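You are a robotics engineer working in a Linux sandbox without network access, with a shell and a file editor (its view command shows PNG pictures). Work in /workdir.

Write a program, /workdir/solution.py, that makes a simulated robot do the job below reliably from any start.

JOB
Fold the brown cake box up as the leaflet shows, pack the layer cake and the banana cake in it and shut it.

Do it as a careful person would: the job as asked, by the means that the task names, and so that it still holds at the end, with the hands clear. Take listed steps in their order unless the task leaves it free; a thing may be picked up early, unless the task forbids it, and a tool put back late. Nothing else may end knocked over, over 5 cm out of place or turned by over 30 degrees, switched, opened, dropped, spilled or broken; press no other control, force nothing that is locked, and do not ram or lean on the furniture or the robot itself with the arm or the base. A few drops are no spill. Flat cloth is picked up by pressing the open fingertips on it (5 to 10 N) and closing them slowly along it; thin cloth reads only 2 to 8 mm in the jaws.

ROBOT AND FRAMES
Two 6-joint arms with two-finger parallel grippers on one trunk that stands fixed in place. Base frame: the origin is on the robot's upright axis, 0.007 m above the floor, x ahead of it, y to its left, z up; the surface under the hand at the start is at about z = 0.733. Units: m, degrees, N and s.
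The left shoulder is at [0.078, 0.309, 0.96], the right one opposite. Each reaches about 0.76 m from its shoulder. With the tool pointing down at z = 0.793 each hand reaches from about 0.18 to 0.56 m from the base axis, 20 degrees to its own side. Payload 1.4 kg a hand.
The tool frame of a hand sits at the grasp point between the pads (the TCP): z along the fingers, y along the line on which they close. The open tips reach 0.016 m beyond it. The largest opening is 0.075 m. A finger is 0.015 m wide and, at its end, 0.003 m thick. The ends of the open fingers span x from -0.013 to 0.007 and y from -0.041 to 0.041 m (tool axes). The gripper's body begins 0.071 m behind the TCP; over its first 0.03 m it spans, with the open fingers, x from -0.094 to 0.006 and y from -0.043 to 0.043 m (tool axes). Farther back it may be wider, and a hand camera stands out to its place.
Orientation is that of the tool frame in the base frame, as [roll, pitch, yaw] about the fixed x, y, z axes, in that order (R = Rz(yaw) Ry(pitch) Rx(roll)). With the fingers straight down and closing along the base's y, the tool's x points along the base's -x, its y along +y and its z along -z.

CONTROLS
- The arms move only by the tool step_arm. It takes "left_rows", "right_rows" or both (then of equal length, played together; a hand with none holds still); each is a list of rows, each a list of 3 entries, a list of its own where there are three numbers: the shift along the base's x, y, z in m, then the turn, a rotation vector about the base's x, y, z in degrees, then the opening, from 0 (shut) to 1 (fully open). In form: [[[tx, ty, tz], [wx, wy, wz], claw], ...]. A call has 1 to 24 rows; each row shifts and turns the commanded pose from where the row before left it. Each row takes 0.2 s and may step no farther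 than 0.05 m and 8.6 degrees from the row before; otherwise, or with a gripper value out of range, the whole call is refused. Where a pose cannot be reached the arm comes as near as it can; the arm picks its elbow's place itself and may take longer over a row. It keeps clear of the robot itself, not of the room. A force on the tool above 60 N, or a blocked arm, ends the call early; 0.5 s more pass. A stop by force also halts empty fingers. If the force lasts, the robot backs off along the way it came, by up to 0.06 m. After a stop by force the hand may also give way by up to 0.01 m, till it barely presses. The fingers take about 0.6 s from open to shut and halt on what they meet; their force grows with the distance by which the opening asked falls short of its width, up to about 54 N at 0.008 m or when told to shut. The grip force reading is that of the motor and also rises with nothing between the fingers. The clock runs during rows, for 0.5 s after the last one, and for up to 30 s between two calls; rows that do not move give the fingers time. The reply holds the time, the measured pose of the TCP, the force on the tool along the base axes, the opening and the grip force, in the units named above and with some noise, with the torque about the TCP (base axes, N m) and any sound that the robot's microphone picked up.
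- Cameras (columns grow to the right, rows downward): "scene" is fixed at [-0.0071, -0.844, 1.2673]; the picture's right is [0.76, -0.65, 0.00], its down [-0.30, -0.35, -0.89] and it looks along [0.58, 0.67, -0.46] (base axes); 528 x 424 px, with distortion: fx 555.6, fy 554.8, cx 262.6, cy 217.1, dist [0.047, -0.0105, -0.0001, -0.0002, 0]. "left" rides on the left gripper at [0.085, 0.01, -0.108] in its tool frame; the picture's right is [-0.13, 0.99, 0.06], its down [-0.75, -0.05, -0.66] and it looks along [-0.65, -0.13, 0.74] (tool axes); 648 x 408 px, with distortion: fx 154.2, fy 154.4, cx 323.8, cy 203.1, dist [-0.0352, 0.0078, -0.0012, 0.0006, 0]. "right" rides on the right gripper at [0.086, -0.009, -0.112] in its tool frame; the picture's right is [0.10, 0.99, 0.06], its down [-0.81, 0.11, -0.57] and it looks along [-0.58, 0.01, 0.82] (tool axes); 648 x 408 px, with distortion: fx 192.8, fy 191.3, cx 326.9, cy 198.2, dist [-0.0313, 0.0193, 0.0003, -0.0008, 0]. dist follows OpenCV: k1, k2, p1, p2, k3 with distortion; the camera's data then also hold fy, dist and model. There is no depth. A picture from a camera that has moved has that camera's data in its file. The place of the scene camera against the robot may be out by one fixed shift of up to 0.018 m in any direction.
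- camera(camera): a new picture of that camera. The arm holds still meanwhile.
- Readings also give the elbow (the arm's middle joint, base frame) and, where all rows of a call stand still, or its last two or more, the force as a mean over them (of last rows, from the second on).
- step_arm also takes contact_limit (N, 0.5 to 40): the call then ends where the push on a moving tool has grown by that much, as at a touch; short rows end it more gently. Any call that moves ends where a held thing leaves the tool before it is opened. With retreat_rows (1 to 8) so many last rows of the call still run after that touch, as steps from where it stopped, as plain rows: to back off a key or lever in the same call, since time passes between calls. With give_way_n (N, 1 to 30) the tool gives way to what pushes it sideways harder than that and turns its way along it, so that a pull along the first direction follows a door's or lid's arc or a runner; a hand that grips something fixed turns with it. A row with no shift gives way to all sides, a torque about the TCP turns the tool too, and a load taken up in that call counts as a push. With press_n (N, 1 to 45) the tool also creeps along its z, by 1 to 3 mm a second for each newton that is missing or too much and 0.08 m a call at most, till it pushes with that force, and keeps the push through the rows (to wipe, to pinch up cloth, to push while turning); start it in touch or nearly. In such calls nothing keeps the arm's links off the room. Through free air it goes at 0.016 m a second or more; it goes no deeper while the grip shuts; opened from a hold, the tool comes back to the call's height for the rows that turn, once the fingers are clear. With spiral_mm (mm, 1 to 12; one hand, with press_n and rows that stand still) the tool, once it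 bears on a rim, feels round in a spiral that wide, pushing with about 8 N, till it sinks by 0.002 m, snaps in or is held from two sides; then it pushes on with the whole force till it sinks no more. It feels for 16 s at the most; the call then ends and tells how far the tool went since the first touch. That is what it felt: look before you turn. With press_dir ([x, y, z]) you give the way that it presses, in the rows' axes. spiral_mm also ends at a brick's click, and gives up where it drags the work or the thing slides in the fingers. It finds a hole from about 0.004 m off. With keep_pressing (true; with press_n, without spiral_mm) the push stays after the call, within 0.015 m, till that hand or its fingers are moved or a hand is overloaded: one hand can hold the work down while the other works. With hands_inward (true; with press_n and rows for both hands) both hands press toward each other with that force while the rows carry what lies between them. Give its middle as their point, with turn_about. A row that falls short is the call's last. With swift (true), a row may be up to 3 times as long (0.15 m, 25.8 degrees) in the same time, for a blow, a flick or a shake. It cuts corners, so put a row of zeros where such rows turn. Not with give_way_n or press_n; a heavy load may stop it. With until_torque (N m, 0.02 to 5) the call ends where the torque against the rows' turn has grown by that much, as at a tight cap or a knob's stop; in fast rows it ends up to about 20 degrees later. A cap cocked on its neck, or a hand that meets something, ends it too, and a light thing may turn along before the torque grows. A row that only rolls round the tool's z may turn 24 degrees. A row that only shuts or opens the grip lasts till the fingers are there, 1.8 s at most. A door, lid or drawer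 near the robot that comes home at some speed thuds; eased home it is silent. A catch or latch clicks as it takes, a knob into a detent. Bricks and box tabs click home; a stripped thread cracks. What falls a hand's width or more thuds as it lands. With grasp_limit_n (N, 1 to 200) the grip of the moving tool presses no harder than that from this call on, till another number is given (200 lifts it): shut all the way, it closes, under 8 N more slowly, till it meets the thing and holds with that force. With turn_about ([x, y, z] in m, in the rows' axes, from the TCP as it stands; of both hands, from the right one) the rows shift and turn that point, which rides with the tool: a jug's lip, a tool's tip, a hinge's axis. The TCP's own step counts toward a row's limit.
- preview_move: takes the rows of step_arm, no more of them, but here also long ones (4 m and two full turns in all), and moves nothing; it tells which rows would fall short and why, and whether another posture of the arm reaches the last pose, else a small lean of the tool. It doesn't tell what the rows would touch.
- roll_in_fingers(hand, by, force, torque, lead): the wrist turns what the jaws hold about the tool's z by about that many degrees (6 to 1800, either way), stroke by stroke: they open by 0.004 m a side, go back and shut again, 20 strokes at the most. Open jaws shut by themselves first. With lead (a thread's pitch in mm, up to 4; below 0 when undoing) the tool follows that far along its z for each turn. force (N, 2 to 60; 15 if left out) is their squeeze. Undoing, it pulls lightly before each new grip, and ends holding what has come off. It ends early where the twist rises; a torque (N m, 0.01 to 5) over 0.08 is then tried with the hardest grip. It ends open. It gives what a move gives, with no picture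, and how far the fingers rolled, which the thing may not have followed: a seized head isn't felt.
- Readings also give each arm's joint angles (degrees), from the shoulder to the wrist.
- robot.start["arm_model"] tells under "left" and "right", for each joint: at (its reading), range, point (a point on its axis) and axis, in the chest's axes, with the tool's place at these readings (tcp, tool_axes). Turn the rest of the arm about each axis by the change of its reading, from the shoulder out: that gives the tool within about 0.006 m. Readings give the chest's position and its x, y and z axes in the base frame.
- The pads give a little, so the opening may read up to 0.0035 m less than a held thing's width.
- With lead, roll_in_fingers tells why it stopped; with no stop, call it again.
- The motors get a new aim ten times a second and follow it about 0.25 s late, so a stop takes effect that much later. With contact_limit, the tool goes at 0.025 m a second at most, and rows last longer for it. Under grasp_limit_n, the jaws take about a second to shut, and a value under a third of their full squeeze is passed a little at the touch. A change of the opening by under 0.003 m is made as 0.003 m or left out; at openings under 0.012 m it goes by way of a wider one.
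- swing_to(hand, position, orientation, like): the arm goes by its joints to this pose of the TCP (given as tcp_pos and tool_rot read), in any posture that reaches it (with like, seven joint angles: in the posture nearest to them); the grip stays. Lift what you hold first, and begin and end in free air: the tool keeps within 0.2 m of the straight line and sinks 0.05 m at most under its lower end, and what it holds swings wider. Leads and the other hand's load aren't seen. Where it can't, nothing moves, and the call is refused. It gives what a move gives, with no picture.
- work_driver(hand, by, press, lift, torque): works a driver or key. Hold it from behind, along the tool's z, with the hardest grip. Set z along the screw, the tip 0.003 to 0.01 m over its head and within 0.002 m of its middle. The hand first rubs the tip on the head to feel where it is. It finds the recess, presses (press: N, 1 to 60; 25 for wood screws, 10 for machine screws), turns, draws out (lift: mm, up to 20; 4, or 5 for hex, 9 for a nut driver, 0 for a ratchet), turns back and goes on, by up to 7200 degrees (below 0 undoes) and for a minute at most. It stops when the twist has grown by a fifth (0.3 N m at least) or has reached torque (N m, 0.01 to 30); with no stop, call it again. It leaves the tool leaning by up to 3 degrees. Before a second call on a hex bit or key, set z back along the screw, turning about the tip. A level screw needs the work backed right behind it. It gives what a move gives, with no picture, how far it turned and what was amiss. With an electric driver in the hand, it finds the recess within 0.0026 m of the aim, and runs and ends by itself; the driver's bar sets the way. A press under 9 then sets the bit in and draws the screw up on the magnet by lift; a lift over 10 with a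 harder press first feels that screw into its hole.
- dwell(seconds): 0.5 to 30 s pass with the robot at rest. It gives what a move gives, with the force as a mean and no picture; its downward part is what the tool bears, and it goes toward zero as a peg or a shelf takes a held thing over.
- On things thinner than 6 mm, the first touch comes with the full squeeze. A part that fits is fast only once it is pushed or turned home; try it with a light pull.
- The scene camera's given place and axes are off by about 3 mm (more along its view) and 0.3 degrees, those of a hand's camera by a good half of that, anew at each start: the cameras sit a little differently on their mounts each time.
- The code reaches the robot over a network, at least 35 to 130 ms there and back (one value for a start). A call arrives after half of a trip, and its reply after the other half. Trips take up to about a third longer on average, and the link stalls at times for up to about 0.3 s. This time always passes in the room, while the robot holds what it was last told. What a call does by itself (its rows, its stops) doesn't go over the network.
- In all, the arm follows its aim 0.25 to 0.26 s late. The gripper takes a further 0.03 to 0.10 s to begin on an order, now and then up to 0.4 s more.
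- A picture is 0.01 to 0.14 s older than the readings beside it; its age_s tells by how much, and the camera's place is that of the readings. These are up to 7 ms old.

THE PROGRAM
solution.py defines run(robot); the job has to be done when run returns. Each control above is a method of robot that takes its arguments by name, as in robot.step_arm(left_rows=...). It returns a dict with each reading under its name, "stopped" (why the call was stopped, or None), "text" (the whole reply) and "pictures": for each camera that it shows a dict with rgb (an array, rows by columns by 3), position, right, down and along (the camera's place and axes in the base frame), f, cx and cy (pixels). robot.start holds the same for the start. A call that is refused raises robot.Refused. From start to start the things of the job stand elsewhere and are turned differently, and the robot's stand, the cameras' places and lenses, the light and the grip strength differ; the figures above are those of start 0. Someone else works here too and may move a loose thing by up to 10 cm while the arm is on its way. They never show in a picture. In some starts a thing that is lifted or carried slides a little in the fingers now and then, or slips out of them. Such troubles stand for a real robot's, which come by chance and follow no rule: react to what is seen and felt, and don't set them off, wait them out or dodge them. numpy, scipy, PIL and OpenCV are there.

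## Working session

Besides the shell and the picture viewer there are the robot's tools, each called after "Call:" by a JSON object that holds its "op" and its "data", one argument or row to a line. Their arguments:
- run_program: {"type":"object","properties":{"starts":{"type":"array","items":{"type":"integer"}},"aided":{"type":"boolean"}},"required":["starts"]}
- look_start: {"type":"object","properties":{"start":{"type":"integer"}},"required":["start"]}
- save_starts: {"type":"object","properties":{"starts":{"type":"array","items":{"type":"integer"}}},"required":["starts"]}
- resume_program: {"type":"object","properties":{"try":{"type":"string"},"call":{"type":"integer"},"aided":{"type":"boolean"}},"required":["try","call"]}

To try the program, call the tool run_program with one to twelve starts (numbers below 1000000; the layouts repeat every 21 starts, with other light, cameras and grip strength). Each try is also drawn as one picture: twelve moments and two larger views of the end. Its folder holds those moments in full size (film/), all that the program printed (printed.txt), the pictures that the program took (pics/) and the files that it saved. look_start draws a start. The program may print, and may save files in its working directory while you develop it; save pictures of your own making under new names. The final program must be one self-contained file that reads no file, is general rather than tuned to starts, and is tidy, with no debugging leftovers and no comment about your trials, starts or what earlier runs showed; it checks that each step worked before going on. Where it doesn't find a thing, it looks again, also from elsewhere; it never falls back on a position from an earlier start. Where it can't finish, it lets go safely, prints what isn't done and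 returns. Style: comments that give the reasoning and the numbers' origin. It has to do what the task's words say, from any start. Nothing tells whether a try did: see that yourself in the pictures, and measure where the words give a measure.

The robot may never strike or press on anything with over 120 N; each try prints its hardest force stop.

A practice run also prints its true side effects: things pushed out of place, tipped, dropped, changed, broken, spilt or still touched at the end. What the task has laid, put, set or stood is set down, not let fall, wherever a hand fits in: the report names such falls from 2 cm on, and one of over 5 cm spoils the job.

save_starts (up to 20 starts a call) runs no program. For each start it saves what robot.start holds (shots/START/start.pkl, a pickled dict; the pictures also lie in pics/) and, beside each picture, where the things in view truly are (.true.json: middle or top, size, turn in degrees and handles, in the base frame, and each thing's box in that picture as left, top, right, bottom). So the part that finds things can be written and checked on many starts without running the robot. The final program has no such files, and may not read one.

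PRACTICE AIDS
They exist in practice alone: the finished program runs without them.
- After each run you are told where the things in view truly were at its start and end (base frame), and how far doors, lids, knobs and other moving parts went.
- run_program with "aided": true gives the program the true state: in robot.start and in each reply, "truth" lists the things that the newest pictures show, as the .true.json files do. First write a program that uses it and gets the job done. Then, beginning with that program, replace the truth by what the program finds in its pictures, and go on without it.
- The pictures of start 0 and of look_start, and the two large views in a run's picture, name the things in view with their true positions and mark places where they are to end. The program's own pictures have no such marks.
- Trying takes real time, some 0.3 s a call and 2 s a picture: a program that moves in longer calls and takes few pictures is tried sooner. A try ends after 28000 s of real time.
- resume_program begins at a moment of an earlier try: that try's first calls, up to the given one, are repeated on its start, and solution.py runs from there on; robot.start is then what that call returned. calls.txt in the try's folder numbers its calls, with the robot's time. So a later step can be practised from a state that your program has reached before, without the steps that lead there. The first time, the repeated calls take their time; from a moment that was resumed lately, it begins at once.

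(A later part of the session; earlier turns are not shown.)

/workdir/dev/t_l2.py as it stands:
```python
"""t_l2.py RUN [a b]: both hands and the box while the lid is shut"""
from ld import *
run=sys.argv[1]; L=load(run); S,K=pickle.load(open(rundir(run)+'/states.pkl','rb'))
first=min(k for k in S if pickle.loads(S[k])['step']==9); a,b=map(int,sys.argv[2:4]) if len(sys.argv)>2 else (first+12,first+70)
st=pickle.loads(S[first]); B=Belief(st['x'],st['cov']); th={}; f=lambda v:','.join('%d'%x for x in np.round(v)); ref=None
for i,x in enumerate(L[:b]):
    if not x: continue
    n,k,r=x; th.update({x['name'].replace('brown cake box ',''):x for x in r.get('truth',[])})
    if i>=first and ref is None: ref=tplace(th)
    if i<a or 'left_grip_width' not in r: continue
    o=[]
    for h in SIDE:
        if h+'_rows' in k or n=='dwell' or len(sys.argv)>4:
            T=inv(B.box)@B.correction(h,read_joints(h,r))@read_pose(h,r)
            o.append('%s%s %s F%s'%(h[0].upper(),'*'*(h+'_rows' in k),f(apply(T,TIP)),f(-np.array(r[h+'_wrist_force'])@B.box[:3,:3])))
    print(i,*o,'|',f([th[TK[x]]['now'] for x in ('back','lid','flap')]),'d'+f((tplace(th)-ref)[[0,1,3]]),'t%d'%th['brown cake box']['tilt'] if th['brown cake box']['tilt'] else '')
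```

Call:
{"op": "run_program", "data": {
  "starts": [63,45,67,69,64,53,84,70],
  "aided": true
}}

```text
start 63: the program ran to its end; ended at 828 s after 703 calls; force stops 0; side effects: none; picture: runs/091_start63/film.png
truly, at the start (base frame, m): brown cake box middle [0.466, -0.208, 0.734], turned -168.0 degrees; layer cake middle [0.714, 0.145, 0.75], turned 99.0 degrees; brown cake box inside top [0.466, -0.21, 0.736], turned -168.0 degrees; banana cake middle [0.474, 0.204, 0.75], turned 91.0 degrees; brown cake box right lid wing middle [0.404, -0.44, 0.734], turned to 0.0 degrees (shut 90.0, open 0.0); brown cake box right back ear middle [0.372, -0.338, 0.734], turned to 0.0 degrees (shut 90.0, open 0.0); brown cake box right side middle [0.35, -0.232, 0.734], turned to 0.0 degrees (shut 90.0, open 0.0); brown cake box lid middle [0.509, -0.415, 0.734], turned to 0.0 degrees (shut 90.0, open 0.0); brown cake box lid flap middle [0.528, -0.512, 0.734], turned to 0.0 degrees (shut 90.0, open 0.0); brown cake box back wall middle [0.488, -0.315, 0.734], turned to -0.0 degrees (shut 90.0, open 0.0); brown cake box right front ear middle [0.329, -0.127, 0.734], turned to -0.0 degrees (shut 90.0, open 0.0)
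truly, at the end (base frame, m): brown cake box middle [0.466, -0.208, 0.734], turned -168.0 degrees; layer cake middle [0.714, 0.145, 0.75], turned 99.0 degrees; brown cake box inside top [0.466, -0.21, 0.736], turned -168.0 degrees; banana cake middle [0.615, 0.256, 0.75], turned -179.0 degrees; brown cake box right lid wing middle [0.404, -0.44, 0.734], turned to 0.0 degrees (shut 90.0, open 0.0); brown cake box right back ear middle [0.372, -0.338, 0.734], turned to 0.0 degrees (shut 90.0, open 0.0); brown cake box lid middle [0.509, -0.415, 0.734], turned to 0.0 degrees (shut 90.0, open 0.0); brown cake box right side middle [0.35, -0.232, 0.734], turned to 0.0 degrees (shut 90.0, open 0.0); brown cake box back wall middle [0.488, -0.315, 0.734], turned to -0.0 degrees (shut 90.0, open 0.0); brown cake box lid flap middle [0.528, -0.512, 0.734], turned to 0.0 degrees (shut 90.0, open 0.0); brown cake box right front ear middle [0.329, -0.127, 0.734], turned to -0.0 degrees (shut 90.0, open 0.0); brown cake box left lid wing middle [0.615, -0.397, 0.734], turned to 0.0 degrees (shut 90.0, open 0.0); brown cake box left back ear middle [0.603, -0.29, 0.734], turned to 0.0 degrees (shut 90.0, open 0.0); brown cake box front wall middle [0.444, -0.102, 0.734], turned to -0.0 degrees (shut 90.0, open 0.0); brown cake box left side middle [0.582, -0.185, 0.734], turned to 0.0 degrees (shut 90.0, open 0.0); brown cake box wall top middle [0.438, -0.073, 0.734], turned to -0.0 degrees (shut 90.0, open 0.0)
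truly, parts that move: brown cake box right lid wing turns from 90 (shut) to 0 (open) degrees: 0 at the start, 0 to 0 on the way, 0 at the end; brown cake box right back ear turns from 90 (shut) to 0 (open) degrees: 0 at the start, 0 to 0 on the way, 0 at the end; brown cake box right side turns from 90 (shut) to 0 (open) degrees: 0 at the start, 0 to 0 on the way, 0 at the end; brown cake box lid turns from 90 (shut) to 0 (open) degrees: 0 at the start, 0 to 0 on the way, 0 at the end; brown cake box lid flap turns from 90 (shut) to 0 (open) degrees: 0 at the start, 0 to 0 on the way, 0 at the end; brown cake box back wall turns from 90 (shut) to 0 (open) degrees: -0 at the start, -0 to -0 on the way, -0 at the end; brown cake box right front ear turns from 90 (shut) to 0 (open) degrees: -0 at the start, -0 to -0 on the way, -0 at the end; brown cake box left lid wing turns from 90 (shut) to 0 (open) degrees: 0 at the start, 0 to 0 on the way, 0 at the end
Stopped, because the cakes do not stay out of the way. Not done: make room for folding, fold up the sides, fold in the ears, roll and lock the front wall, fold the wings and the flap, raise the back wall and the lid, pack the layer cake, pack the banana cake, shut the box

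start 45: the program ran to its end; ended at 1497 s after 996 calls; force stops 0; side effects: none; picture: runs/091_start45/film.png
truly, at the start (base frame, m): brown cake box middle [0.466, -0.052, 0.744], turned -165.0 degrees; layer cake middle [0.653, 0.106, 0.759], turned -157.0 degrees; brown cake box inside top [0.467, -0.054, 0.746], turned -165.0 degrees; banana cake middle [0.521, 0.329, 0.759], turned -137.0 degrees; brown cake box right side middle [0.352, -0.083, 0.744], turned to 0.0 degrees (shut 90.0, open 0.0); brown cake box right back ear middle [0.381, -0.187, 0.744], turned to 0.0 degrees (shut 90.0, open 0.0); brown cake box right front ear middle [0.324, 0.02, 0.744], turned to -0.0 degrees (shut 90.0, open 0.0); brown cake box back wall middle [0.495, -0.157, 0.744], turned to -0.0 degrees (shut 90.0, open 0.0); brown cake box front wall middle [0.438, 0.052, 0.744], turned to -0.0 degrees (shut 90.0, open 0.0); brown cake box wall top middle [0.43, 0.081, 0.744], turned to -0.0 degrees (shut 90.0, open 0.0); brown cake box right lid wing middle [0.419, -0.288, 0.744], turned to 0.0 degrees (shut 90.0, open 0.0); brown cake box inner wall middle [0.422, 0.109, 0.744], turned to -0.0 degrees (shut 90.0, open 0.0); brown cake box lid middle [0.522, -0.256, 0.744], turned to 0.0 degrees (shut 90.0, open 0.0); brown cake box left side middle [0.58, -0.021, 0.744], turned to 0.0 degrees (shut 90.0, open 0.0); brown cake box left back ear middle [0.608, -0.125, 0.744], turned to 0.0 degrees (shut 90.0, open 0.0); brown cake box left front ear middle [0.552, 0.083, 0.744], turned to -0.0 degrees (shut 90.0, open 0.0)
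truly, at the end (base frame, m): brown cake box middle [0.475, 0.227, 0.744], turned 175.0 degrees; layer cake middle [0.467, 0.189, 0.762], turned 175.0 degrees; brown cake box inside top [0.474, 0.225, 0.746], turned 175.0 degrees; banana cake middle [0.471, 0.254, 0.762], turned 177.0 degrees; brown cake box right front ear middle [0.419, 0.31, 0.771], turned to 89.6 degrees (shut 90.0, open 0.0); brown cake box right side middle [0.383, 0.235, 0.771], turned to 89.7 degrees (shut 90.0, open 0.0); brown cake box wall top middle [0.481, 0.305, 0.797], turned to 89.2 degrees (shut 90.0, open 0.0); brown cake box front wall middle [0.481, 0.309, 0.771], turned to 89.5 degrees (shut 90.0, open 0.0); brown cake box inner wall middle [0.481, 0.302, 0.771], turned to 90.0 degrees (shut 90.0, open 0.0); brown cake box right back ear middle [0.406, 0.154, 0.771], turned to 90.0 degrees (shut 90.0, open 0.0); brown cake box right lid wing middle [0.378, 0.076, 0.853], turned to 99.2 degrees (shut 90.0, open 0.0); brown cake box back wall middle [0.466, 0.126, 0.762], turned to 42.2 degrees (shut 90.0, open 0.0); brown cake box left side middle [0.566, 0.22, 0.771], turned to 89.7 degrees (shut 90.0, open 0.0); brown cake box left back ear middle [0.53, 0.142, 0.771], turned to 86.3 degrees (shut 90.0, open 0.0); brown cake box lid middle [0.46, 0.056, 0.837], turned to 6.2 degrees (shut 90.0, open 0.0); brown cake box lid flap middle [0.457, 0.014, 0.915], turned to 63.1 degrees (shut 90.0, open 0.0)
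truly, parts that move: brown cake box right side turns from 90 (shut) to 0 (open) degrees: 0 at the start, 0 to 142.3 on the way, 89.7 at the end; brown cake box right back ear turns from 90 (shut) to 0 (open) degrees: 0 at the start, -17 to 153.7 on the way, 90 at the end; brown cake box right front ear turns from 90 (shut) to 0 (open) degrees: -0 at the start, -17.1 to 148.1 on the way, 89.6 at the end; brown cake box back wall turns from 90 (shut) to 0 (open) degrees: -0 at the start, -1.1 to 90.5 on the way, 42.2 at the end; brown cake box front wall turns from 90 (shut) to 0 (open) degrees: -0 at the start, -1.5 to 93.8 on the way, 89.5 at the end; brown cake box wall top turns from 90 (shut) to 0 (open) degrees: -0 at the start, -0.1 to 98.1 on the way, 89.2 at the end; brown cake box right lid wing turns from 90 (shut) to 0 (open) degrees: 0 at the start, 0 to 166.4 on the way, 99.2 at the end; brown cake box inner wall turns from 90 (shut) to 0 (open) degrees: -0 at the start, -0 to 109.7 on the way, 90 at the end
The box is folded, packed and shut.

start 67: the program ran to its end; ended at 1571 s after 1030 calls; force stops 0; side effects: none; picture: runs/091_start67/film.png
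truly, at the start (base frame, m): brown cake box middle [0.497, -0.177, 0.749], turned 174.0 degrees; layer cake middle [0.594, 0.111, 0.763], turned -118.0 degrees; brown cake box inside top [0.497, -0.178, 0.75], turned 174.0 degrees; banana cake middle [0.424, 0.081, 0.763], turned 56.0 degrees; brown cake box right side middle [0.38, -0.165, 0.749], turned to 0.0 degrees (shut 90.0, open 0.0); brown cake box right back ear middle [0.369, -0.272, 0.749], turned to 0.0 degrees (shut 90.0, open 0.0); brown cake box right front ear middle [0.39, -0.058, 0.749], turned to -0.0 degrees (shut 90.0, open 0.0); brown cake box back wall middle [0.487, -0.284, 0.749], turned to -0.0 degrees (shut 90.0, open 0.0); brown cake box right lid wing middle [0.369, -0.38, 0.749], turned to 0.0 degrees (shut 90.0, open 0.0); brown cake box front wall middle [0.508, -0.069, 0.749], turned to -0.0 degrees (shut 90.0, open 0.0); brown cake box wall top middle [0.511, -0.039, 0.749], turned to -0.0 degrees (shut 90.0, open 0.0); brown cake box lid middle [0.477, -0.387, 0.749], turned to 0.0 degrees (shut 90.0, open 0.0); brown cake box inner wall middle [0.514, -0.01, 0.749], turned to -0.0 degrees (shut 90.0, open 0.0); brown cake box left side middle [0.615, -0.188, 0.749], turned to 0.0 degrees (shut 90.0, open 0.0); brown cake box left back ear middle [0.604, -0.295, 0.749], turned to 0.0 degrees (shut 90.0, open 0.0); brown cake box left front ear middle [0.625, -0.081, 0.749], turned to -0.0 degrees (shut 90.0, open 0.0)
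truly, at the end (base frame, m): brown cake box middle [0.455, 0.016, 0.749], turned -180.0 degrees; layer cake middle [0.456, -0.021, 0.766], turned 180.0 degrees; banana cake middle [0.456, 0.045, 0.766], turned -179.0 degrees; brown cake box wall top middle [0.455, 0.095, 0.802], turned to 79.8 degrees (shut 90.0, open 0.0); brown cake box front wall middle [0.455, 0.098, 0.775], turned to 89.6 degrees (shut 90.0, open 0.0); brown cake box inner wall middle [0.455, 0.091, 0.777], turned to 99.3 degrees (shut 90.0, open 0.0); brown cake box lid flap middle [0.455, 0.086, 0.774], turned to 85.4 degrees (shut 90.0, open 0.0); brown cake box right side middle [0.364, 0.016, 0.775], turned to 89.7 degrees (shut 90.0, open 0.0); brown cake box right lid wing middle [0.371, 0.011, 0.778], turned to 98.1 degrees (shut 90.0, open 0.0); brown cake box lid middle [0.455, 0.009, 0.799], turned to 94.4 degrees (shut 90.0, open 0.0); brown cake box right back ear middle [0.393, -0.063, 0.775], turned to 89.5 degrees (shut 90.0, open 0.0); brown cake box back wall middle [0.456, -0.066, 0.775], turned to 87.8 degrees (shut 90.0, open 0.0); brown cake box left side middle [0.547, 0.017, 0.775], turned to 89.7 degrees (shut 90.0, open 0.0)
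truly, parts that move: brown cake box right side turns from 90 (shut) to 0 (open) degrees: 0 at the start, 0 to 141.8 on the way, 89.7 at the end; brown cake box right back ear turns from 90 (shut) to 0 (open) degrees: 0 at the start, -14.8 to 153.3 on the way, 89.5 at the end; brown cake box right front ear turns from 90 (shut) to 0 (open) degrees: -0 at the start, -14.8 to 149.1 on the way, 89.6 at the end; brown cake box back wall turns from 90 (shut) to 0 (open) degrees: -0 at the start, -1 to 90.5 on the way, 87.8 at the end; brown cake box right lid wing turns from 90 (shut) to 0 (open) degrees: 0 at the start, 0 to 164.8 on the way, 98.1 at the end; brown cake box front wall turns from 90 (shut) to 0 (open) degrees: -0 at the start, -2.5 to 94.1 on the way, 89.6 at the end; brown cake box wall top turns from 90 (shut) to 0 (open) degrees: -0 at the start, -0 to 97 on the way, 79.8 at the end; brown cake box lid turns from 90 (shut) to 0 (open) degrees: 0 at the start, -0.9 to 94.4 on the way, 94.4 at the end
The box is folded, packed and shut.

start 69: the program ran to its end; ended at 1302 s after 846 calls; force stops 0; side effects: none; picture: runs/091_start69/film.png
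truly, at the start (base frame, m): brown cake box middle [0.479, -0.088, 0.739], turned -129.0 degrees; layer cake middle [0.589, 0.227, 0.754], turned 149.0 degrees; brown cake box inside top [0.48, -0.089, 0.741], turned -129.0 degrees; banana cake middle [0.517, 0.452, 0.754], turned -24.0 degrees; brown cake box right front ear middle [0.321, -0.111, 0.739], turned to -0.0 degrees (shut 90.0, open 0.0); brown cake box front wall middle [0.395, -0.019, 0.739], turned to -0.0 degrees (shut 90.0, open 0.0); brown cake box right side middle [0.404, -0.179, 0.739], turned to 0.0 degrees (shut 90.0, open 0.0); brown cake box wall top middle [0.372, 0.0, 0.739], turned to -0.0 degrees (shut 90.0, open 0.0); brown cake box inner wall middle [0.349, 0.018, 0.739], turned to -0.0 degrees (shut 90.0, open 0.0); brown cake box right back ear middle [0.487, -0.247, 0.739], turned to 0.0 degrees (shut 90.0, open 0.0); brown cake box left front ear middle [0.47, 0.071, 0.739], turned to -0.0 degrees (shut 90.0, open 0.0); brown cake box back wall middle [0.562, -0.157, 0.739], turned to -0.0 degrees (shut 90.0, open 0.0); brown cake box left side middle [0.554, 0.003, 0.739], turned to 0.0 degrees (shut 90.0, open 0.0); brown cake box left back ear middle [0.637, -0.065, 0.739], turned to 0.0 degrees (shut 90.0, open 0.0); brown cake box right lid wing middle [0.577, -0.307, 0.739], turned to 0.0 degrees (shut 90.0, open 0.0); brown cake box lid middle [0.642, -0.222, 0.739], turned to 0.0 degrees (shut 90.0, open 0.0)
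truly, at the end (base frame, m): brown cake box middle [0.462, 0.032, 0.739], turned 179.0 degrees; layer cake middle [0.458, -0.006, 0.757], turned 179.0 degrees; banana cake middle [0.459, 0.058, 0.757], turned 1.0 degrees; brown cake box wall top middle [0.463, 0.11, 0.793], turned to 82.2 degrees (shut 90.0, open 0.0); brown cake box front wall middle [0.463, 0.114, 0.766], turned to 89.5 degrees (shut 90.0, open 0.0); brown cake box inner wall middle [0.463, 0.106, 0.767], turned to 97.0 degrees (shut 90.0, open 0.0); brown cake box lid flap middle [0.463, 0.102, 0.764], turned to 85.5 degrees (shut 90.0, open 0.0); brown cake box right side middle [0.37, 0.033, 0.766], turned to 89.6 degrees (shut 90.0, open 0.0); brown cake box right lid wing middle [0.377, 0.028, 0.769], turned to 97.2 degrees (shut 90.0, open 0.0); brown cake box lid middle [0.462, 0.025, 0.789], turned to 94.3 degrees (shut 90.0, open 0.0); brown cake box right back ear middle [0.398, -0.046, 0.766], turned to 89.5 degrees (shut 90.0, open 0.0); brown cake box back wall middle [0.461, -0.051, 0.766], turned to 87.8 degrees (shut 90.0, open 0.0); brown cake box left side middle [0.553, 0.031, 0.766], turned to 89.6 degrees (shut 90.0, open 0.0)
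truly, parts that move: brown cake box right front ear turns from 90 (shut) to 0 (open) degrees: -0 at the start, -19.8 to 148.6 on the way, 89.6 at the end; brown cake box front wall turns from 90 (shut) to 0 (open) degrees: -0 at the start, -3.9 to 90.6 on the way, 89.5 at the end; brown cake box right side turns from 90 (shut) to 0 (open) degrees: 0 at the start, 0 to 143.3 on the way, 89.6 at the end; brown cake box wall top turns from 90 (shut) to 0 (open) degrees: -0 at the start, -0.1 to 98.1 on the way, 82.2 at the end; brown cake box inner wall turns from 90 (shut) to 0 (open) degrees: -0 at the start, -0 to 109.9 on the way, 97 at the end; brown cake box right back ear turns from 90 (shut) to 0 (open) degrees: 0 at the start, -19.7 to 153.7 on the way, 89.5 at the end; brown cake box left front ear turns from 90 (shut) to 0 (open) degrees: -0 at the start, -26.3 to 149.7 on the way, 89.6 at the end; brown cake box back wall turns from 90 (shut) to 0 (open) degrees: -0 at the start, -0.7 to 90.5 on the way, 87.8 at the end
The box is folded, packed and shut.

start 64: the program ran to its end; ended at 1364 s after 947 calls; force stops 0; side effects: none; picture: runs/091_start64/film.png
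truly, at the start (base frame, m): brown cake box middle [0.454, -0.124, 0.749], turned -154.0 degrees; layer cake middle [0.576, 0.234, 0.764], turned 128.0 degrees; brown cake box inside top [0.455, -0.125, 0.751], turned -154.0 degrees; banana cake middle [0.528, 0.094, 0.764], turned 178.0 degrees; brown cake box right lid wing middle [0.453, -0.364, 0.749], turned to 0.0 degrees (shut 90.0, open 0.0); brown cake box right back ear middle [0.396, -0.272, 0.749], turned to 0.0 degrees (shut 90.0, open 0.0); brown cake box right side middle [0.348, -0.176, 0.749], turned to 0.0 degrees (shut 90.0, open 0.0); brown cake box lid middle [0.548, -0.313, 0.749], turned to 0.0 degrees (shut 90.0, open 0.0); brown cake box lid flap middle [0.591, -0.402, 0.749], turned to 0.0 degrees (shut 90.0, open 0.0); brown cake box back wall middle [0.502, -0.221, 0.749], turned to -0.0 degrees (shut 90.0, open 0.0); brown cake box right front ear middle [0.301, -0.08, 0.749], turned to -0.0 degrees (shut 90.0, open 0.0)
truly, at the end (base frame, m): brown cake box middle [0.461, 0.007, 0.749], turned -180.0 degrees; layer cake middle [0.458, -0.027, 0.767], turned -179.0 degrees; banana cake middle [0.457, 0.037, 0.767], turned 180.0 degrees; brown cake box wall top middle [0.461, 0.086, 0.802], turned to 87.8 degrees (shut 90.0, open 0.0); brown cake box front wall middle [0.461, 0.089, 0.776], turned to 89.5 degrees (shut 90.0, open 0.0); brown cake box inner wall middle [0.461, 0.082, 0.776], turned to 91.4 degrees (shut 90.0, open 0.0); brown cake box lid flap middle [0.461, 0.079, 0.775], turned to 88.8 degrees (shut 90.0, open 0.0); brown cake box right side middle [0.37, 0.006, 0.776], turned to 89.4 degrees (shut 90.0, open 0.0); brown cake box right lid wing middle [0.376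, 0.004, 0.779], turned to 95.9 degrees (shut 90.0, open 0.0); brown cake box right back ear middle [0.399, -0.072, 0.776], turned to 89.8 degrees (shut 90.0, open 0.0); brown cake box lid middle [0.461, 0.002, 0.8], turned to 91.4 degrees (shut 90.0, open 0.0); brown cake box back wall middle [0.462, -0.074, 0.776], turned to 90.3 degrees (shut 90.0, open 0.0); brown cake box left side middle [0.553, 0.008, 0.776], turned to 89.4 degrees (shut 90.0, open 0.0)
truly, parts that move: brown cake box right lid wing turns from 90 (shut) to 0 (open) degrees: 0 at the start, 0 to 164.3 on the way, 95.9 at the end; brown cake box right back ear turns from 90 (shut) to 0 (open) degrees: 0 at the start, -22.4 to 153.3 on the way, 89.8 at the end; brown cake box right side turns from 90 (shut) to 0 (open) degrees: 0 at the start, 0 to 144.3 on the way, 89.4 at the end; brown cake box lid turns from 90 (shut) to 0 (open) degrees: 0 at the start, -1 to 91.4 on the way, 91.4 at the end; brown cake box lid flap turns from 90 (shut) to 0 (open) degrees: 0 at the start, 0 to 116.8 on the way, 88.8 at the end; brown cake box back wall turns from 90 (shut) to 0 (open) degrees: -0 at the start, -1.5 to 90.5 on the way, 90.3 at the end; brown cake box right front ear turns from 90 (shut) to 0 (open) degrees: -0 at the start, -22.4 to 148.6 on the way, 89.6 at the end; brown cake box left lid wing turns from 90 (shut) to 0 (open) degrees: 0 at the start, 0 to 172 on the way, 100.9 at the end
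The box is folded, packed and shut.

start 53: the program ran to its end; ended at 1853 s after 1246 calls; force stops 0; side effects: none; picture: runs/091_start53/film.png
truly, at the start (base frame, m): brown cake box middle [0.489, -0.079, 0.749], turned -177.0 degrees; layer cake middle [0.625, 0.158, 0.763], turned 174.0 degrees; brown cake box inside top [0.489, -0.081, 0.751], turned -177.0 degrees; banana cake middle [0.646, 0.283, 0.763], turned -102.0 degrees; brown cake box inner wall middle [0.48, 0.088, 0.749], turned to -0.0 degrees (shut 90.0, open 0.0); brown cake box right front ear middle [0.366, 0.022, 0.749], turned to -0.0 degrees (shut 90.0, open 0.0); brown cake box right lid wing middle [0.394, -0.299, 0.749], turned to 0.0 degrees (shut 90.0, open 0.0); brown cake box wall top middle [0.482, 0.059, 0.749], turned to -0.0 degrees (shut 90.0, open 0.0); brown cake box front wall middle [0.483, 0.029, 0.749], turned to -0.0 degrees (shut 90.0, open 0.0); brown cake box lid flap middle [0.506, -0.388, 0.749], turned to 0.0 degrees (shut 90.0, open 0.0); brown cake box lid middle [0.501, -0.29, 0.749], turned to 0.0 degrees (shut 90.0, open 0.0); brown cake box right back ear middle [0.377, -0.193, 0.749], turned to 0.0 degrees (shut 90.0, open 0.0); brown cake box right side middle [0.371, -0.085, 0.749], turned to 0.0 degrees (shut 90.0, open 0.0); brown cake box left front ear middle [0.601, 0.035, 0.749], turned to -0.0 degrees (shut 90.0, open 0.0); brown cake box back wall middle [0.495, -0.187, 0.749], turned to -0.0 degrees (shut 90.0, open 0.0); brown cake box left lid wing middle [0.608, -0.287, 0.749], turned to 0.0 degrees (shut 90.0, open 0.0)
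truly, at the end (base frame, m): brown cake box middle [0.45, -0.002, 0.749], turned -179.0 degrees; layer cake middle [0.449, -0.038, 0.766], turned -180.0 degrees; banana cake middle [0.45, 0.027, 0.766], turned -179.0 degrees; brown cake box wall top middle [0.449, 0.077, 0.802], turned to 87.6 degrees (shut 90.0, open 0.0); brown cake box front wall middle [0.449, 0.08, 0.776], turned to 89.5 degrees (shut 90.0, open 0.0); brown cake box inner wall middle [0.449, 0.073, 0.776], turned to 91.6 degrees (shut 90.0, open 0.0); brown cake box lid flap middle [0.449, 0.069, 0.774], turned to 87.4 degrees (shut 90.0, open 0.0); brown cake box right side middle [0.359, -0.004, 0.776], turned to 89.6 degrees (shut 90.0, open 0.0); brown cake box right lid wing middle [0.364, -0.006, 0.778], turned to 93.1 degrees (shut 90.0, open 0.0); brown cake box right back ear middle [0.389, -0.081, 0.776], turned to 90.0 degrees (shut 90.0, open 0.0); brown cake box lid middle [0.45, -0.007, 0.799], turned to 92.7 degrees (shut 90.0, open 0.0); brown cake box back wall middle [0.452, -0.083, 0.776], turned to 89.8 degrees (shut 90.0, open 0.0); brown cake box left side middle [0.542, 0.0, 0.776], turned to 89.5 degrees (shut 90.0, open 0.0)
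truly, parts that move: brown cake box inner wall turns from 90 (shut) to 0 (open) degrees: -0 at the start, -0.4 to 109.9 on the way, 91.6 at the end; brown cake box right front ear turns from 90 (shut) to 0 (open) degrees: -0 at the start, -11.3 to 148.9 on the way, 89.6 at the end; brown cake box right lid wing turns from 90 (shut) to 0 (open) degrees: 0 at the start, 0 to 156.4 on the way, 93.1 at the end; brown cake box wall top turns from 90 (shut) to 0 (open) degrees: -0 at the start, -0.1 to 96.4 on the way, 87.6 at the end; brown cake box front wall turns from 90 (shut) to 0 (open) degrees: -0 at the start, -1.8 to 91.3 on the way, 89.5 at the end; brown cake box lid flap turns from 90 (shut) to 0 (open) degrees: 0 at the start, 0 to 115.5 on the way, 87.4 at the end; brown cake box lid turns from 90 (shut) to 0 (open) degrees: 0 at the start, -0.4 to 92.7 on the way, 92.7 at the end; brown cake box right back ear turns from 90 (shut) to 0 (open) degrees: 0 at the start, -11.3 to 152.8 on the way, 90 at the end
The box is folded, packed and shut.

start 84: the program ran to its end; ended at 770 s after 620 calls; force stops 0; side effects: none; picture: runs/091_start84/film.png
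truly, at the start (base frame, m): brown cake box middle [0.466, -0.208, 0.734], turned -168.0 degrees; layer cake middle [0.714, 0.145, 0.75], turned 99.0 degrees; brown cake box inside top [0.466, -0.21, 0.736], turned -168.0 degrees; banana cake middle [0.474, 0.204, 0.75], turned 91.0 degrees; brown cake box right side middle [0.35, -0.232, 0.734], turned to 0.0 degrees (shut 90.0, open 0.0); brown cake box right front ear middle [0.329, -0.127, 0.734], turned to -0.0 degrees (shut 90.0, open 0.0); brown cake box right back ear middle [0.372, -0.338, 0.734], turned to 0.0 degrees (shut 90.0, open 0.0); brown cake box front wall middle [0.444, -0.102, 0.734], turned to -0.0 degrees (shut 90.0, open 0.0); brown cake box back wall middle [0.488, -0.315, 0.734], turned to -0.0 degrees (shut 90.0, open 0.0); brown cake box wall top middle [0.438, -0.073, 0.734], turned to -0.0 degrees (shut 90.0, open 0.0); brown cake box inner wall middle [0.432, -0.044, 0.734], turned to -0.0 degrees (shut 90.0, open 0.0); brown cake box left side middle [0.582, -0.185, 0.734], turned to 0.0 degrees (shut 90.0, open 0.0); brown cake box right lid wing middle [0.404, -0.44, 0.734], turned to 0.0 degrees (shut 90.0, open 0.0); brown cake box left front ear middle [0.56, -0.079, 0.734], turned to -0.0 degrees (shut 90.0, open 0.0); brown cake box lid middle [0.509, -0.415, 0.734], turned to 0.0 degrees (shut 90.0, open 0.0); brown cake box left back ear middle [0.603, -0.29, 0.734], turned to 0.0 degrees (shut 90.0, open 0.0)
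truly, at the end (base frame, m): brown cake box middle [0.466, -0.208, 0.734], turned -168.0 degrees; layer cake middle [0.714, 0.145, 0.75], turned 99.0 degrees; brown cake box inside top [0.466, -0.21, 0.736], turned -168.0 degrees; banana cake middle [0.598, 0.323, 0.75], turned 162.0 degrees; brown cake box right lid wing middle [0.404, -0.44, 0.734], turned to 0.0 degrees (shut 90.0, open 0.0); brown cake box right back ear middle [0.372, -0.338, 0.734], turned to 0.0 degrees (shut 90.0, open 0.0); brown cake box right side middle [0.35, -0.232, 0.734], turned to 0.0 degrees (shut 90.0, open 0.0); brown cake box lid middle [0.509, -0.415, 0.734], turned to 0.0 degrees (shut 90.0, open 0.0); brown cake box back wall middle [0.488, -0.315, 0.734], turned to -0.0 degrees (shut 90.0, open 0.0); brown cake box lid flap middle [0.528, -0.512, 0.734], turned to 0.0 degrees (shut 90.0, open 0.0); brown cake box right front ear middle [0.329, -0.127, 0.734], turned to -0.0 degrees (shut 90.0, open 0.0); brown cake box left lid wing middle [0.615, -0.397, 0.734], turned to 0.0 degrees (shut 90.0, open 0.0); brown cake box left back ear middle [0.603, -0.29, 0.734], turned to 0.0 degrees (shut 90.0, open 0.0); brown cake box front wall middle [0.444, -0.102, 0.734], turned to -0.0 degrees (shut 90.0, open 0.0); brown cake box left side middle [0.582, -0.185, 0.734], turned to 0.0 degrees (shut 90.0, open 0.0); brown cake box wall top middle [0.438, -0.073, 0.734], turned to -0.0 degrees (shut 90.0, open 0.0)
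truly, parts that move: brown cake box right side turns from 90 (shut) to 0 (open) degrees: 0 at the start, 0 to 0 on the way, 0 at the end; brown cake box right front ear turns from 90 (shut) to 0 (open) degrees: -0 at the start, -0 to -0 on the way, -0 at the end; brown cake box right back ear turns from 90 (shut) to 0 (open) degrees: 0 at the start, 0 to 0 on the way, 0 at the end; brown cake box front wall turns from 90 (shut) to 0 (open) degrees: -0 at the start, -0 to -0 on the way, -0 at the end; brown cake box back wall turns from 90 (shut) to 0 (open) degrees: -0 at the start, -0 to -0 on the way, -0 at the end; brown cake box wall top turns from 90 (shut) to 0 (open) degrees: -0 at the start, -0 to -0 on the way, -0 at the end; brown cake box inner wall turns from 90 (shut) to 0 (open) degrees: -0 at the start, -0 to -0 on the way, -0 at the end; brown cake box left side turns from 90 (shut) to 0 (open) degrees: 0 at the start, 0 to 0 on the way, 0 at the end
Stopped, because the cakes do not stay out of the way. Not done: make room for folding, fold up the sides, fold in the ears, roll and lock the front wall, fold the wings and the flap, raise the back wall and the lid, pack the layer cake, pack the banana cake, shut the box

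start 70: the program ran to its end; ended at 1366 s after 951 calls; force stops 0; side effects: none; picture: runs/091_start70/film.png
truly, at the start (base frame, m): brown cake box middle [0.389, -0.125, 0.747], turned 179.0 degrees; layer cake middle [0.504, 0.299, 0.761], turned 3.0 degrees; brown cake box inside top [0.389, -0.127, 0.749], turned 179.0 degrees; banana cake middle [0.524, 0.162, 0.761], turned 166.0 degrees; brown cake box right side middle [0.271, -0.123, 0.747], turned to -0.0 degrees (shut 90.0, open 0.0); brown cake box right front ear middle [0.274, -0.015, 0.747], turned to -0.0 degrees (shut 90.0, open 0.0); brown cake box front wall middle [0.392, -0.017, 0.747], turned to -0.0 degrees (shut 90.0, open 0.0); brown cake box wall top middle [0.392, 0.013, 0.747], turned to -0.0 degrees (shut 90.0, open 0.0); brown cake box inner wall middle [0.393, 0.042, 0.747], turned to -0.0 degrees (shut 90.0, open 0.0); brown cake box right back ear middle [0.269, -0.23, 0.747], turned to 0.0 degrees (shut 90.0, open 0.0); brown cake box back wall middle [0.387, -0.234, 0.747], turned to -0.0 degrees (shut 90.0, open 0.0); brown cake box left side middle [0.507, -0.128, 0.747], turned to 0.0 degrees (shut 90.0, open 0.0); brown cake box left front ear middle [0.51, -0.021, 0.747], turned to -0.0 degrees (shut 90.0, open 0.0); brown cake box left back ear middle [0.505, -0.236, 0.747], turned to 0.0 degrees (shut 90.0, open 0.0); brown cake box right lid wing middle [0.277, -0.337, 0.747], turned to 0.0 degrees (shut 90.0, open 0.0); brown cake box lid middle [0.384, -0.336, 0.747], turned to 0.0 degrees (shut 90.0, open 0.0)
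truly, at the end (base frame, m): brown cake box middle [0.464, 0.017, 0.747], turned -180.0 degrees; layer cake middle [0.459, -0.018, 0.764], turned 1.0 degrees; banana cake middle [0.463, 0.044, 0.764], turned -179.0 degrees; brown cake box wall top middle [0.464, 0.095, 0.801], turned to 78.9 degrees (shut 90.0, open 0.0); brown cake box front wall middle [0.464, 0.099, 0.774], turned to 89.6 degrees (shut 90.0, open 0.0); brown cake box inner wall middle [0.464, 0.092, 0.776], turned to 100.1 degrees (shut 90.0, open 0.0); brown cake box lid flap middle [0.464, 0.087, 0.772], turned to 85.2 degrees (shut 90.0, open 0.0); brown cake box right side middle [0.372, 0.017, 0.774], turned to 89.7 degrees (shut 90.0, open 0.0); brown cake box right lid wing middle [0.38, 0.012, 0.777], turned to 97.7 degrees (shut 90.0, open 0.0); brown cake box lid middle [0.464, 0.01, 0.797], turned to 94.6 degrees (shut 90.0, open 0.0); brown cake box right back ear middle [0.402, -0.062, 0.774], turned to 89.5 degrees (shut 90.0, open 0.0); brown cake box back wall middle [0.464, -0.066, 0.774], turned to 87.8 degrees (shut 90.0, open 0.0); brown cake box left side middle [0.556, 0.017, 0.774], turned to 89.7 degrees (shut 90.0, open 0.0); leaflet middle [0.765, -0.344, 0.879], turned -92.0 degrees
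truly, parts that move: brown cake box right side turns from 90 (shut) to 0 (open) degrees: -0 at the start, -0 to 144 on the way, 89.7 at the end; brown cake box right front ear turns from 90 (shut) to 0 (open) degrees: -0 at the start, -15.8 to 148.7 on the way, 89.6 at the end; brown cake box front wall turns from 90 (shut) to 0 (open) degrees: -0 at the start, -2.6 to 90.7 on the way, 89.6 at the end; brown cake box wall top turns from 90 (shut) to 0 (open) degrees: -0 at the start, -0.1 to 97.8 on the way, 78.9 at the end; brown cake box inner wall turns from 90 (shut) to 0 (open) degrees: -0 at the start, -0 to 111.6 on the way, 100.1 at the end; brown cake box right back ear turns from 90 (shut) to 0 (open) degrees: 0 at the start, -15.9 to 153.1 on the way, 89.5 at the end; brown cake box back wall turns from 90 (shut) to 0 (open) degrees: -0 at the start, -1.6 to 90.5 on the way, 87.8 at the end; brown cake box left side turns from 90 (shut) to 0 (open) degrees: 0 at the start, 0 to 146.3 on the way, 89.7 at the end
The box is folded, packed and shut.
```

```bash
cd /workdir/runs; for s in 63 84; do sed 's/LEFT //g; s/<[^>]*>//g; s/grip [^ ]* [^ ]*//g' 091_start$s/notes.txt | sed -n 2p | cut -c1-500; done; for d in 091_start{45,67,69,64,53,70}; do echo -n "$d: "; tail -2 $d/notes.txt | head -1 | sed 's/LEFT //g; s/lay[0-9][^ )]*//g; s/ban[0-9][^ )]*//g; s/  */ /g' | cut -c1-700; done; cd ../dev; ./py t_l2.py 091_start45 | head -32
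```

```text
[692] CARRY:b:p25r0o0>600,305   carry_cake: ban604,306,750,0 CARRY:b:p30r0o0>620,290   carry_cake: ban622,292,750,0 CARRY:b:p30r0o0>600,305   carry_cake: ban602,307,750,0 CARRY:b:p25r0o0>610,290   carry_cake: ban614,291,750,0 CARRY:b:p25r0o0>600,320   carry_cake: ban603,321,750,0 CARRY:b:p25r0o0>600,290   carry_cake: ban602,292,750,0 CARRY:b:p25r0o0>600,320   carry_cake: ban603,322,750,0 CARRY:b:p25r0o0>600,290   carry_cake: ban602,291,750,0 CARRY:b:p25r0o0>600,320   carry_cake: ban600,321,750,0
[609] CARRY:b:p20r0o0>600,305   carry_cake: ban598,307,750,0 CARRY:b:p25r0o0>610,290   carry_cake: ban608,292,750,0 CARRY:b:p25r0o0>600,320   carry_cake: ban598,322,750,0 CARRY:b:p20r0o0>600,290  UPSET( carry_cake@202) CARRY:b:p20r0o0>600,305   carry_cake: ban595,307,750,0 CARRY:b:p25r0o0>610,290   carry_cake: ban607,292,750,0 CARRY:b:p25r0o0>600,320   carry_cake: ban597,323,750,0 CARRY:b:p25r0o0>610,305   carry_cake: ban609,306,750,0 CARRY:b:p30r0o0>630,320   carry_cake: ban629,322,750,0 CARRY:
091_start45: [994] <903 98,95 1,-3,-1> hold_front: push_lid: BA=90 LI=18 () stand_back_wall: push_lid: fbe=89 BA=76 LI=10 box463,91,744,-3 () <934 61,70,18,63,77,63,76 1,1,0 LI~54> (BA=42 LI=6 box475,227,744,-5 ) tuck_flap: <975 68,59 -6,-54,0 BA~118 LI~51 FL~90> () <992 82,72 -1,-13,0 BA~97 LI~81 FL~88> #9 done
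091_start67: [1028] <950 100,97 -5,-2,0> hold_front: push_lid: BA=90 LI=19 () stand_back_wall: push_lid: fbe=90 LI=69 () <985 75,99 0,-1,0> (fs=90 BA=88 LI=94 FL=85 box455,16,749,0 ) tuck_flap: <1026 94,97 -5,-1,0 BA~104 LI~76> #9 done
091_start69: [844] <767 85,95 2,1,0> hold_front: push_lid: BA=90 LI=18 () stand_back_wall: push_lid: fbe=90 LI=68 () <800 82,59 1,4,0 LI~71> (BA=88 LI=94 FL=86 box462,32,739,-1 ) tuck_flap: <841 80,99 0,-3,1 BA~96 LI~81 FL~91> #9 done
091_start64: [945] <866 94,92 3,-3,0> hold_front: push_lid: BA=90 LI=17 () stand_back_wall: push_lid: fbe=90 LI=67 () <900 70,96 -2,-2,-1> (LI=91 FL=89) tuck_flap: <941 93,93 -1,-3,0 BA~104 LI~76> #9 done
091_start53: [1244] <1124 96,79 1,-1,0> hold_front: push_lid: BA=90 LI=17 () stand_back_wall: push_lid: LI=65 () <1157 81,75 0,2,1> (LI=92 FL=88) tuck_flap: <1199 96,89 0,-1,1 BA~94 LI~83 FL~94> () <1219 95,86 -1,-1,0 LI~84 FL~94> () <1239 100,91 0,-2,0 LI~103> #9 done
091_start70: [949] <873 93,98 -2,-3,0> hold_front: push_lid: BA=90 LI=20 () stand_back_wall: push_lid: fbe=90 LI=70 box464,-12,747,-3 () <904 78,100 -2,3,1> (BA=88 LI=95 FL=85 box464,17,747,0 ) tuck_flap: <946 92,100 -4,-3,0 LI~88> #9 done
910 R* -38,-427,259 F-1,0,2 | 40,4,65 d0,-5,0 
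911 R* -11,-296,272 F-6,5,-2 | 40,4,65 d0,-5,0 
912 R* -10,-294,130 F0,2,-2 | 40,4,65 d0,-5,0 
913 R* -11,-226,127 F1,-1,2 | 42,4,65 d0,-5,0 
914 R* -10,-201,146 F-2,1,2 | 50,4,65 d0,-5,0 
915 R* -9,-158,174 F-1,1,3 | 64,6,65 d0,-5,0 
916 R* -9,-95,187 F-2,1,0 | 82,9,65 d0,-5,0 
917 R* -5,-46,183 F0,2,-1 | 90,18,65 d0,-5,0 
918 L -21,74,32 F-2,1,0 R -5,-46,183 F2,1,0 | 90,18,65 d0,-5,0 
919 L* -22,75,31 F-1,1,0 | 90,14,65 d1,6,0 
920 L* -19,74,76 F-3,2,2 | 86,12,65 d1,23,-1 
921 L* -3,131,44 F6,1,-3 | 68,10,65 d5,88,-2 
922 L* -3,81,35 F-3,-1,-1 | 68,10,65 d5,88,-2 
923 L* -6,79,34 F-3,0,1 | 68,10,65 d5,88,-2 
924 L* -6,79,34 F-1,0,1 | 68,10,65 d5,88,-2 
925 L* -8,79,35 F1,0,1 | 68,10,65 d5,88,-2 
926 R* -7,-28,150 F4,1,-1 | 71,10,65 d5,91,-2 
927 R* -9,-26,112 F1,1,-2 | 70,10,65 d5,91,-2 
928 R* -8,-17,101 F1,2,-2 | 73,10,65 d5,91,-2 
929 R* -7,-11,90 F-1,1,-1 | 76,10,65 d5,91,-2 
930 L -8,79,35 F1,-1,0 R -7,-12,90 F1,2,0 | 75,10,65 d5,91,-2 
931 L* -6,134,53 F1,1,2 | 60,8,65 d6,121,-1 
932 L* -6,134,133 F1,1,2 | 60,8,65 d6,121,-1 
935 L* 13,137,170 F-2,1,0 | 60,8,65 d6,122,-1 
936 L* 14,137,168 F9,-5,4 | 60,8,65 d6,122,-1 
937 L* 22,142,148 F-1,1,-2 | 60,8,65 d6,122,-1 
938 R* 12,8,40 F3,1,-2 | 43,6,63 d19,208,-6 
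939 R* 15,35,43 F2,2,-2 | 44,6,63 d17,221,-5 
940 R* 17,36,42 F-5,-2,3 | 43,6,63 d17,223,-4 
941 L* 17,158,112 F-2,1,0 | 43,6,63 d17,224,-4 
942 R* 16,36,41 F1,1,0 | 43,6,63 d17,224,-4 
943 L* 19,154,114 F-2,0,0 | 43,6,63 d17,224,-4 
```

```bash
cd /workdir/dev && cat ov.py && ./py ov.py 091_start45:975 091_start45:975s 091_start67:1026 091_start67:1026s
```

```text
"""ov.py RUN:CALL[s] ...: refits a look and draws it"""
from ld import *
ims=[]; cache={}
for a in sys.argv[1:]:
    run,c=a.split(':'); both=c.endswith('s'); c=int(c.rstrip('s'))
    if run not in cache: cache[run]=load(run),pickle.load(open(rundir(run)+'/states.pkl','rb'))[1]
    L,K=cache[run]; vs=[]
    for i in (c-1,c):
        n=list(L[i][2]['pictures'])[0]; vs.append(View(n,L[i][2]['pictures'][n],reading(L,i)))
    b,sh=Belief(*K[c]).jostled(10).fitted(vs); print(c,np.round(sh,2)*100,b.place,*[round(a) for k,a in b.folds.items()])
    ims+=[overlay(b,v,str(c)) for v in vs[:1+both]]
sheet(ims)
975 [68. 59.] [470.4 178.2 746.1  -5.4] 89 82 98 118 51 90 87 86 89 99 93 88 88 104
975 [68. 59.] [470.4 178.2 746.1  -5.4] 89 82 98 118 51 90 87 86 89 99 93 88 88 104
1026 [94. 97.] [451.9  14.5 749.9   0.4] 89 81 98 104 76 84 88 88 90 99 90 88 86 101
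1026 [94. 97.] [451.9  14.5 749.9   0.4] 89 81 98 104 76 84 88 88 90 99 90 88 86 101
```

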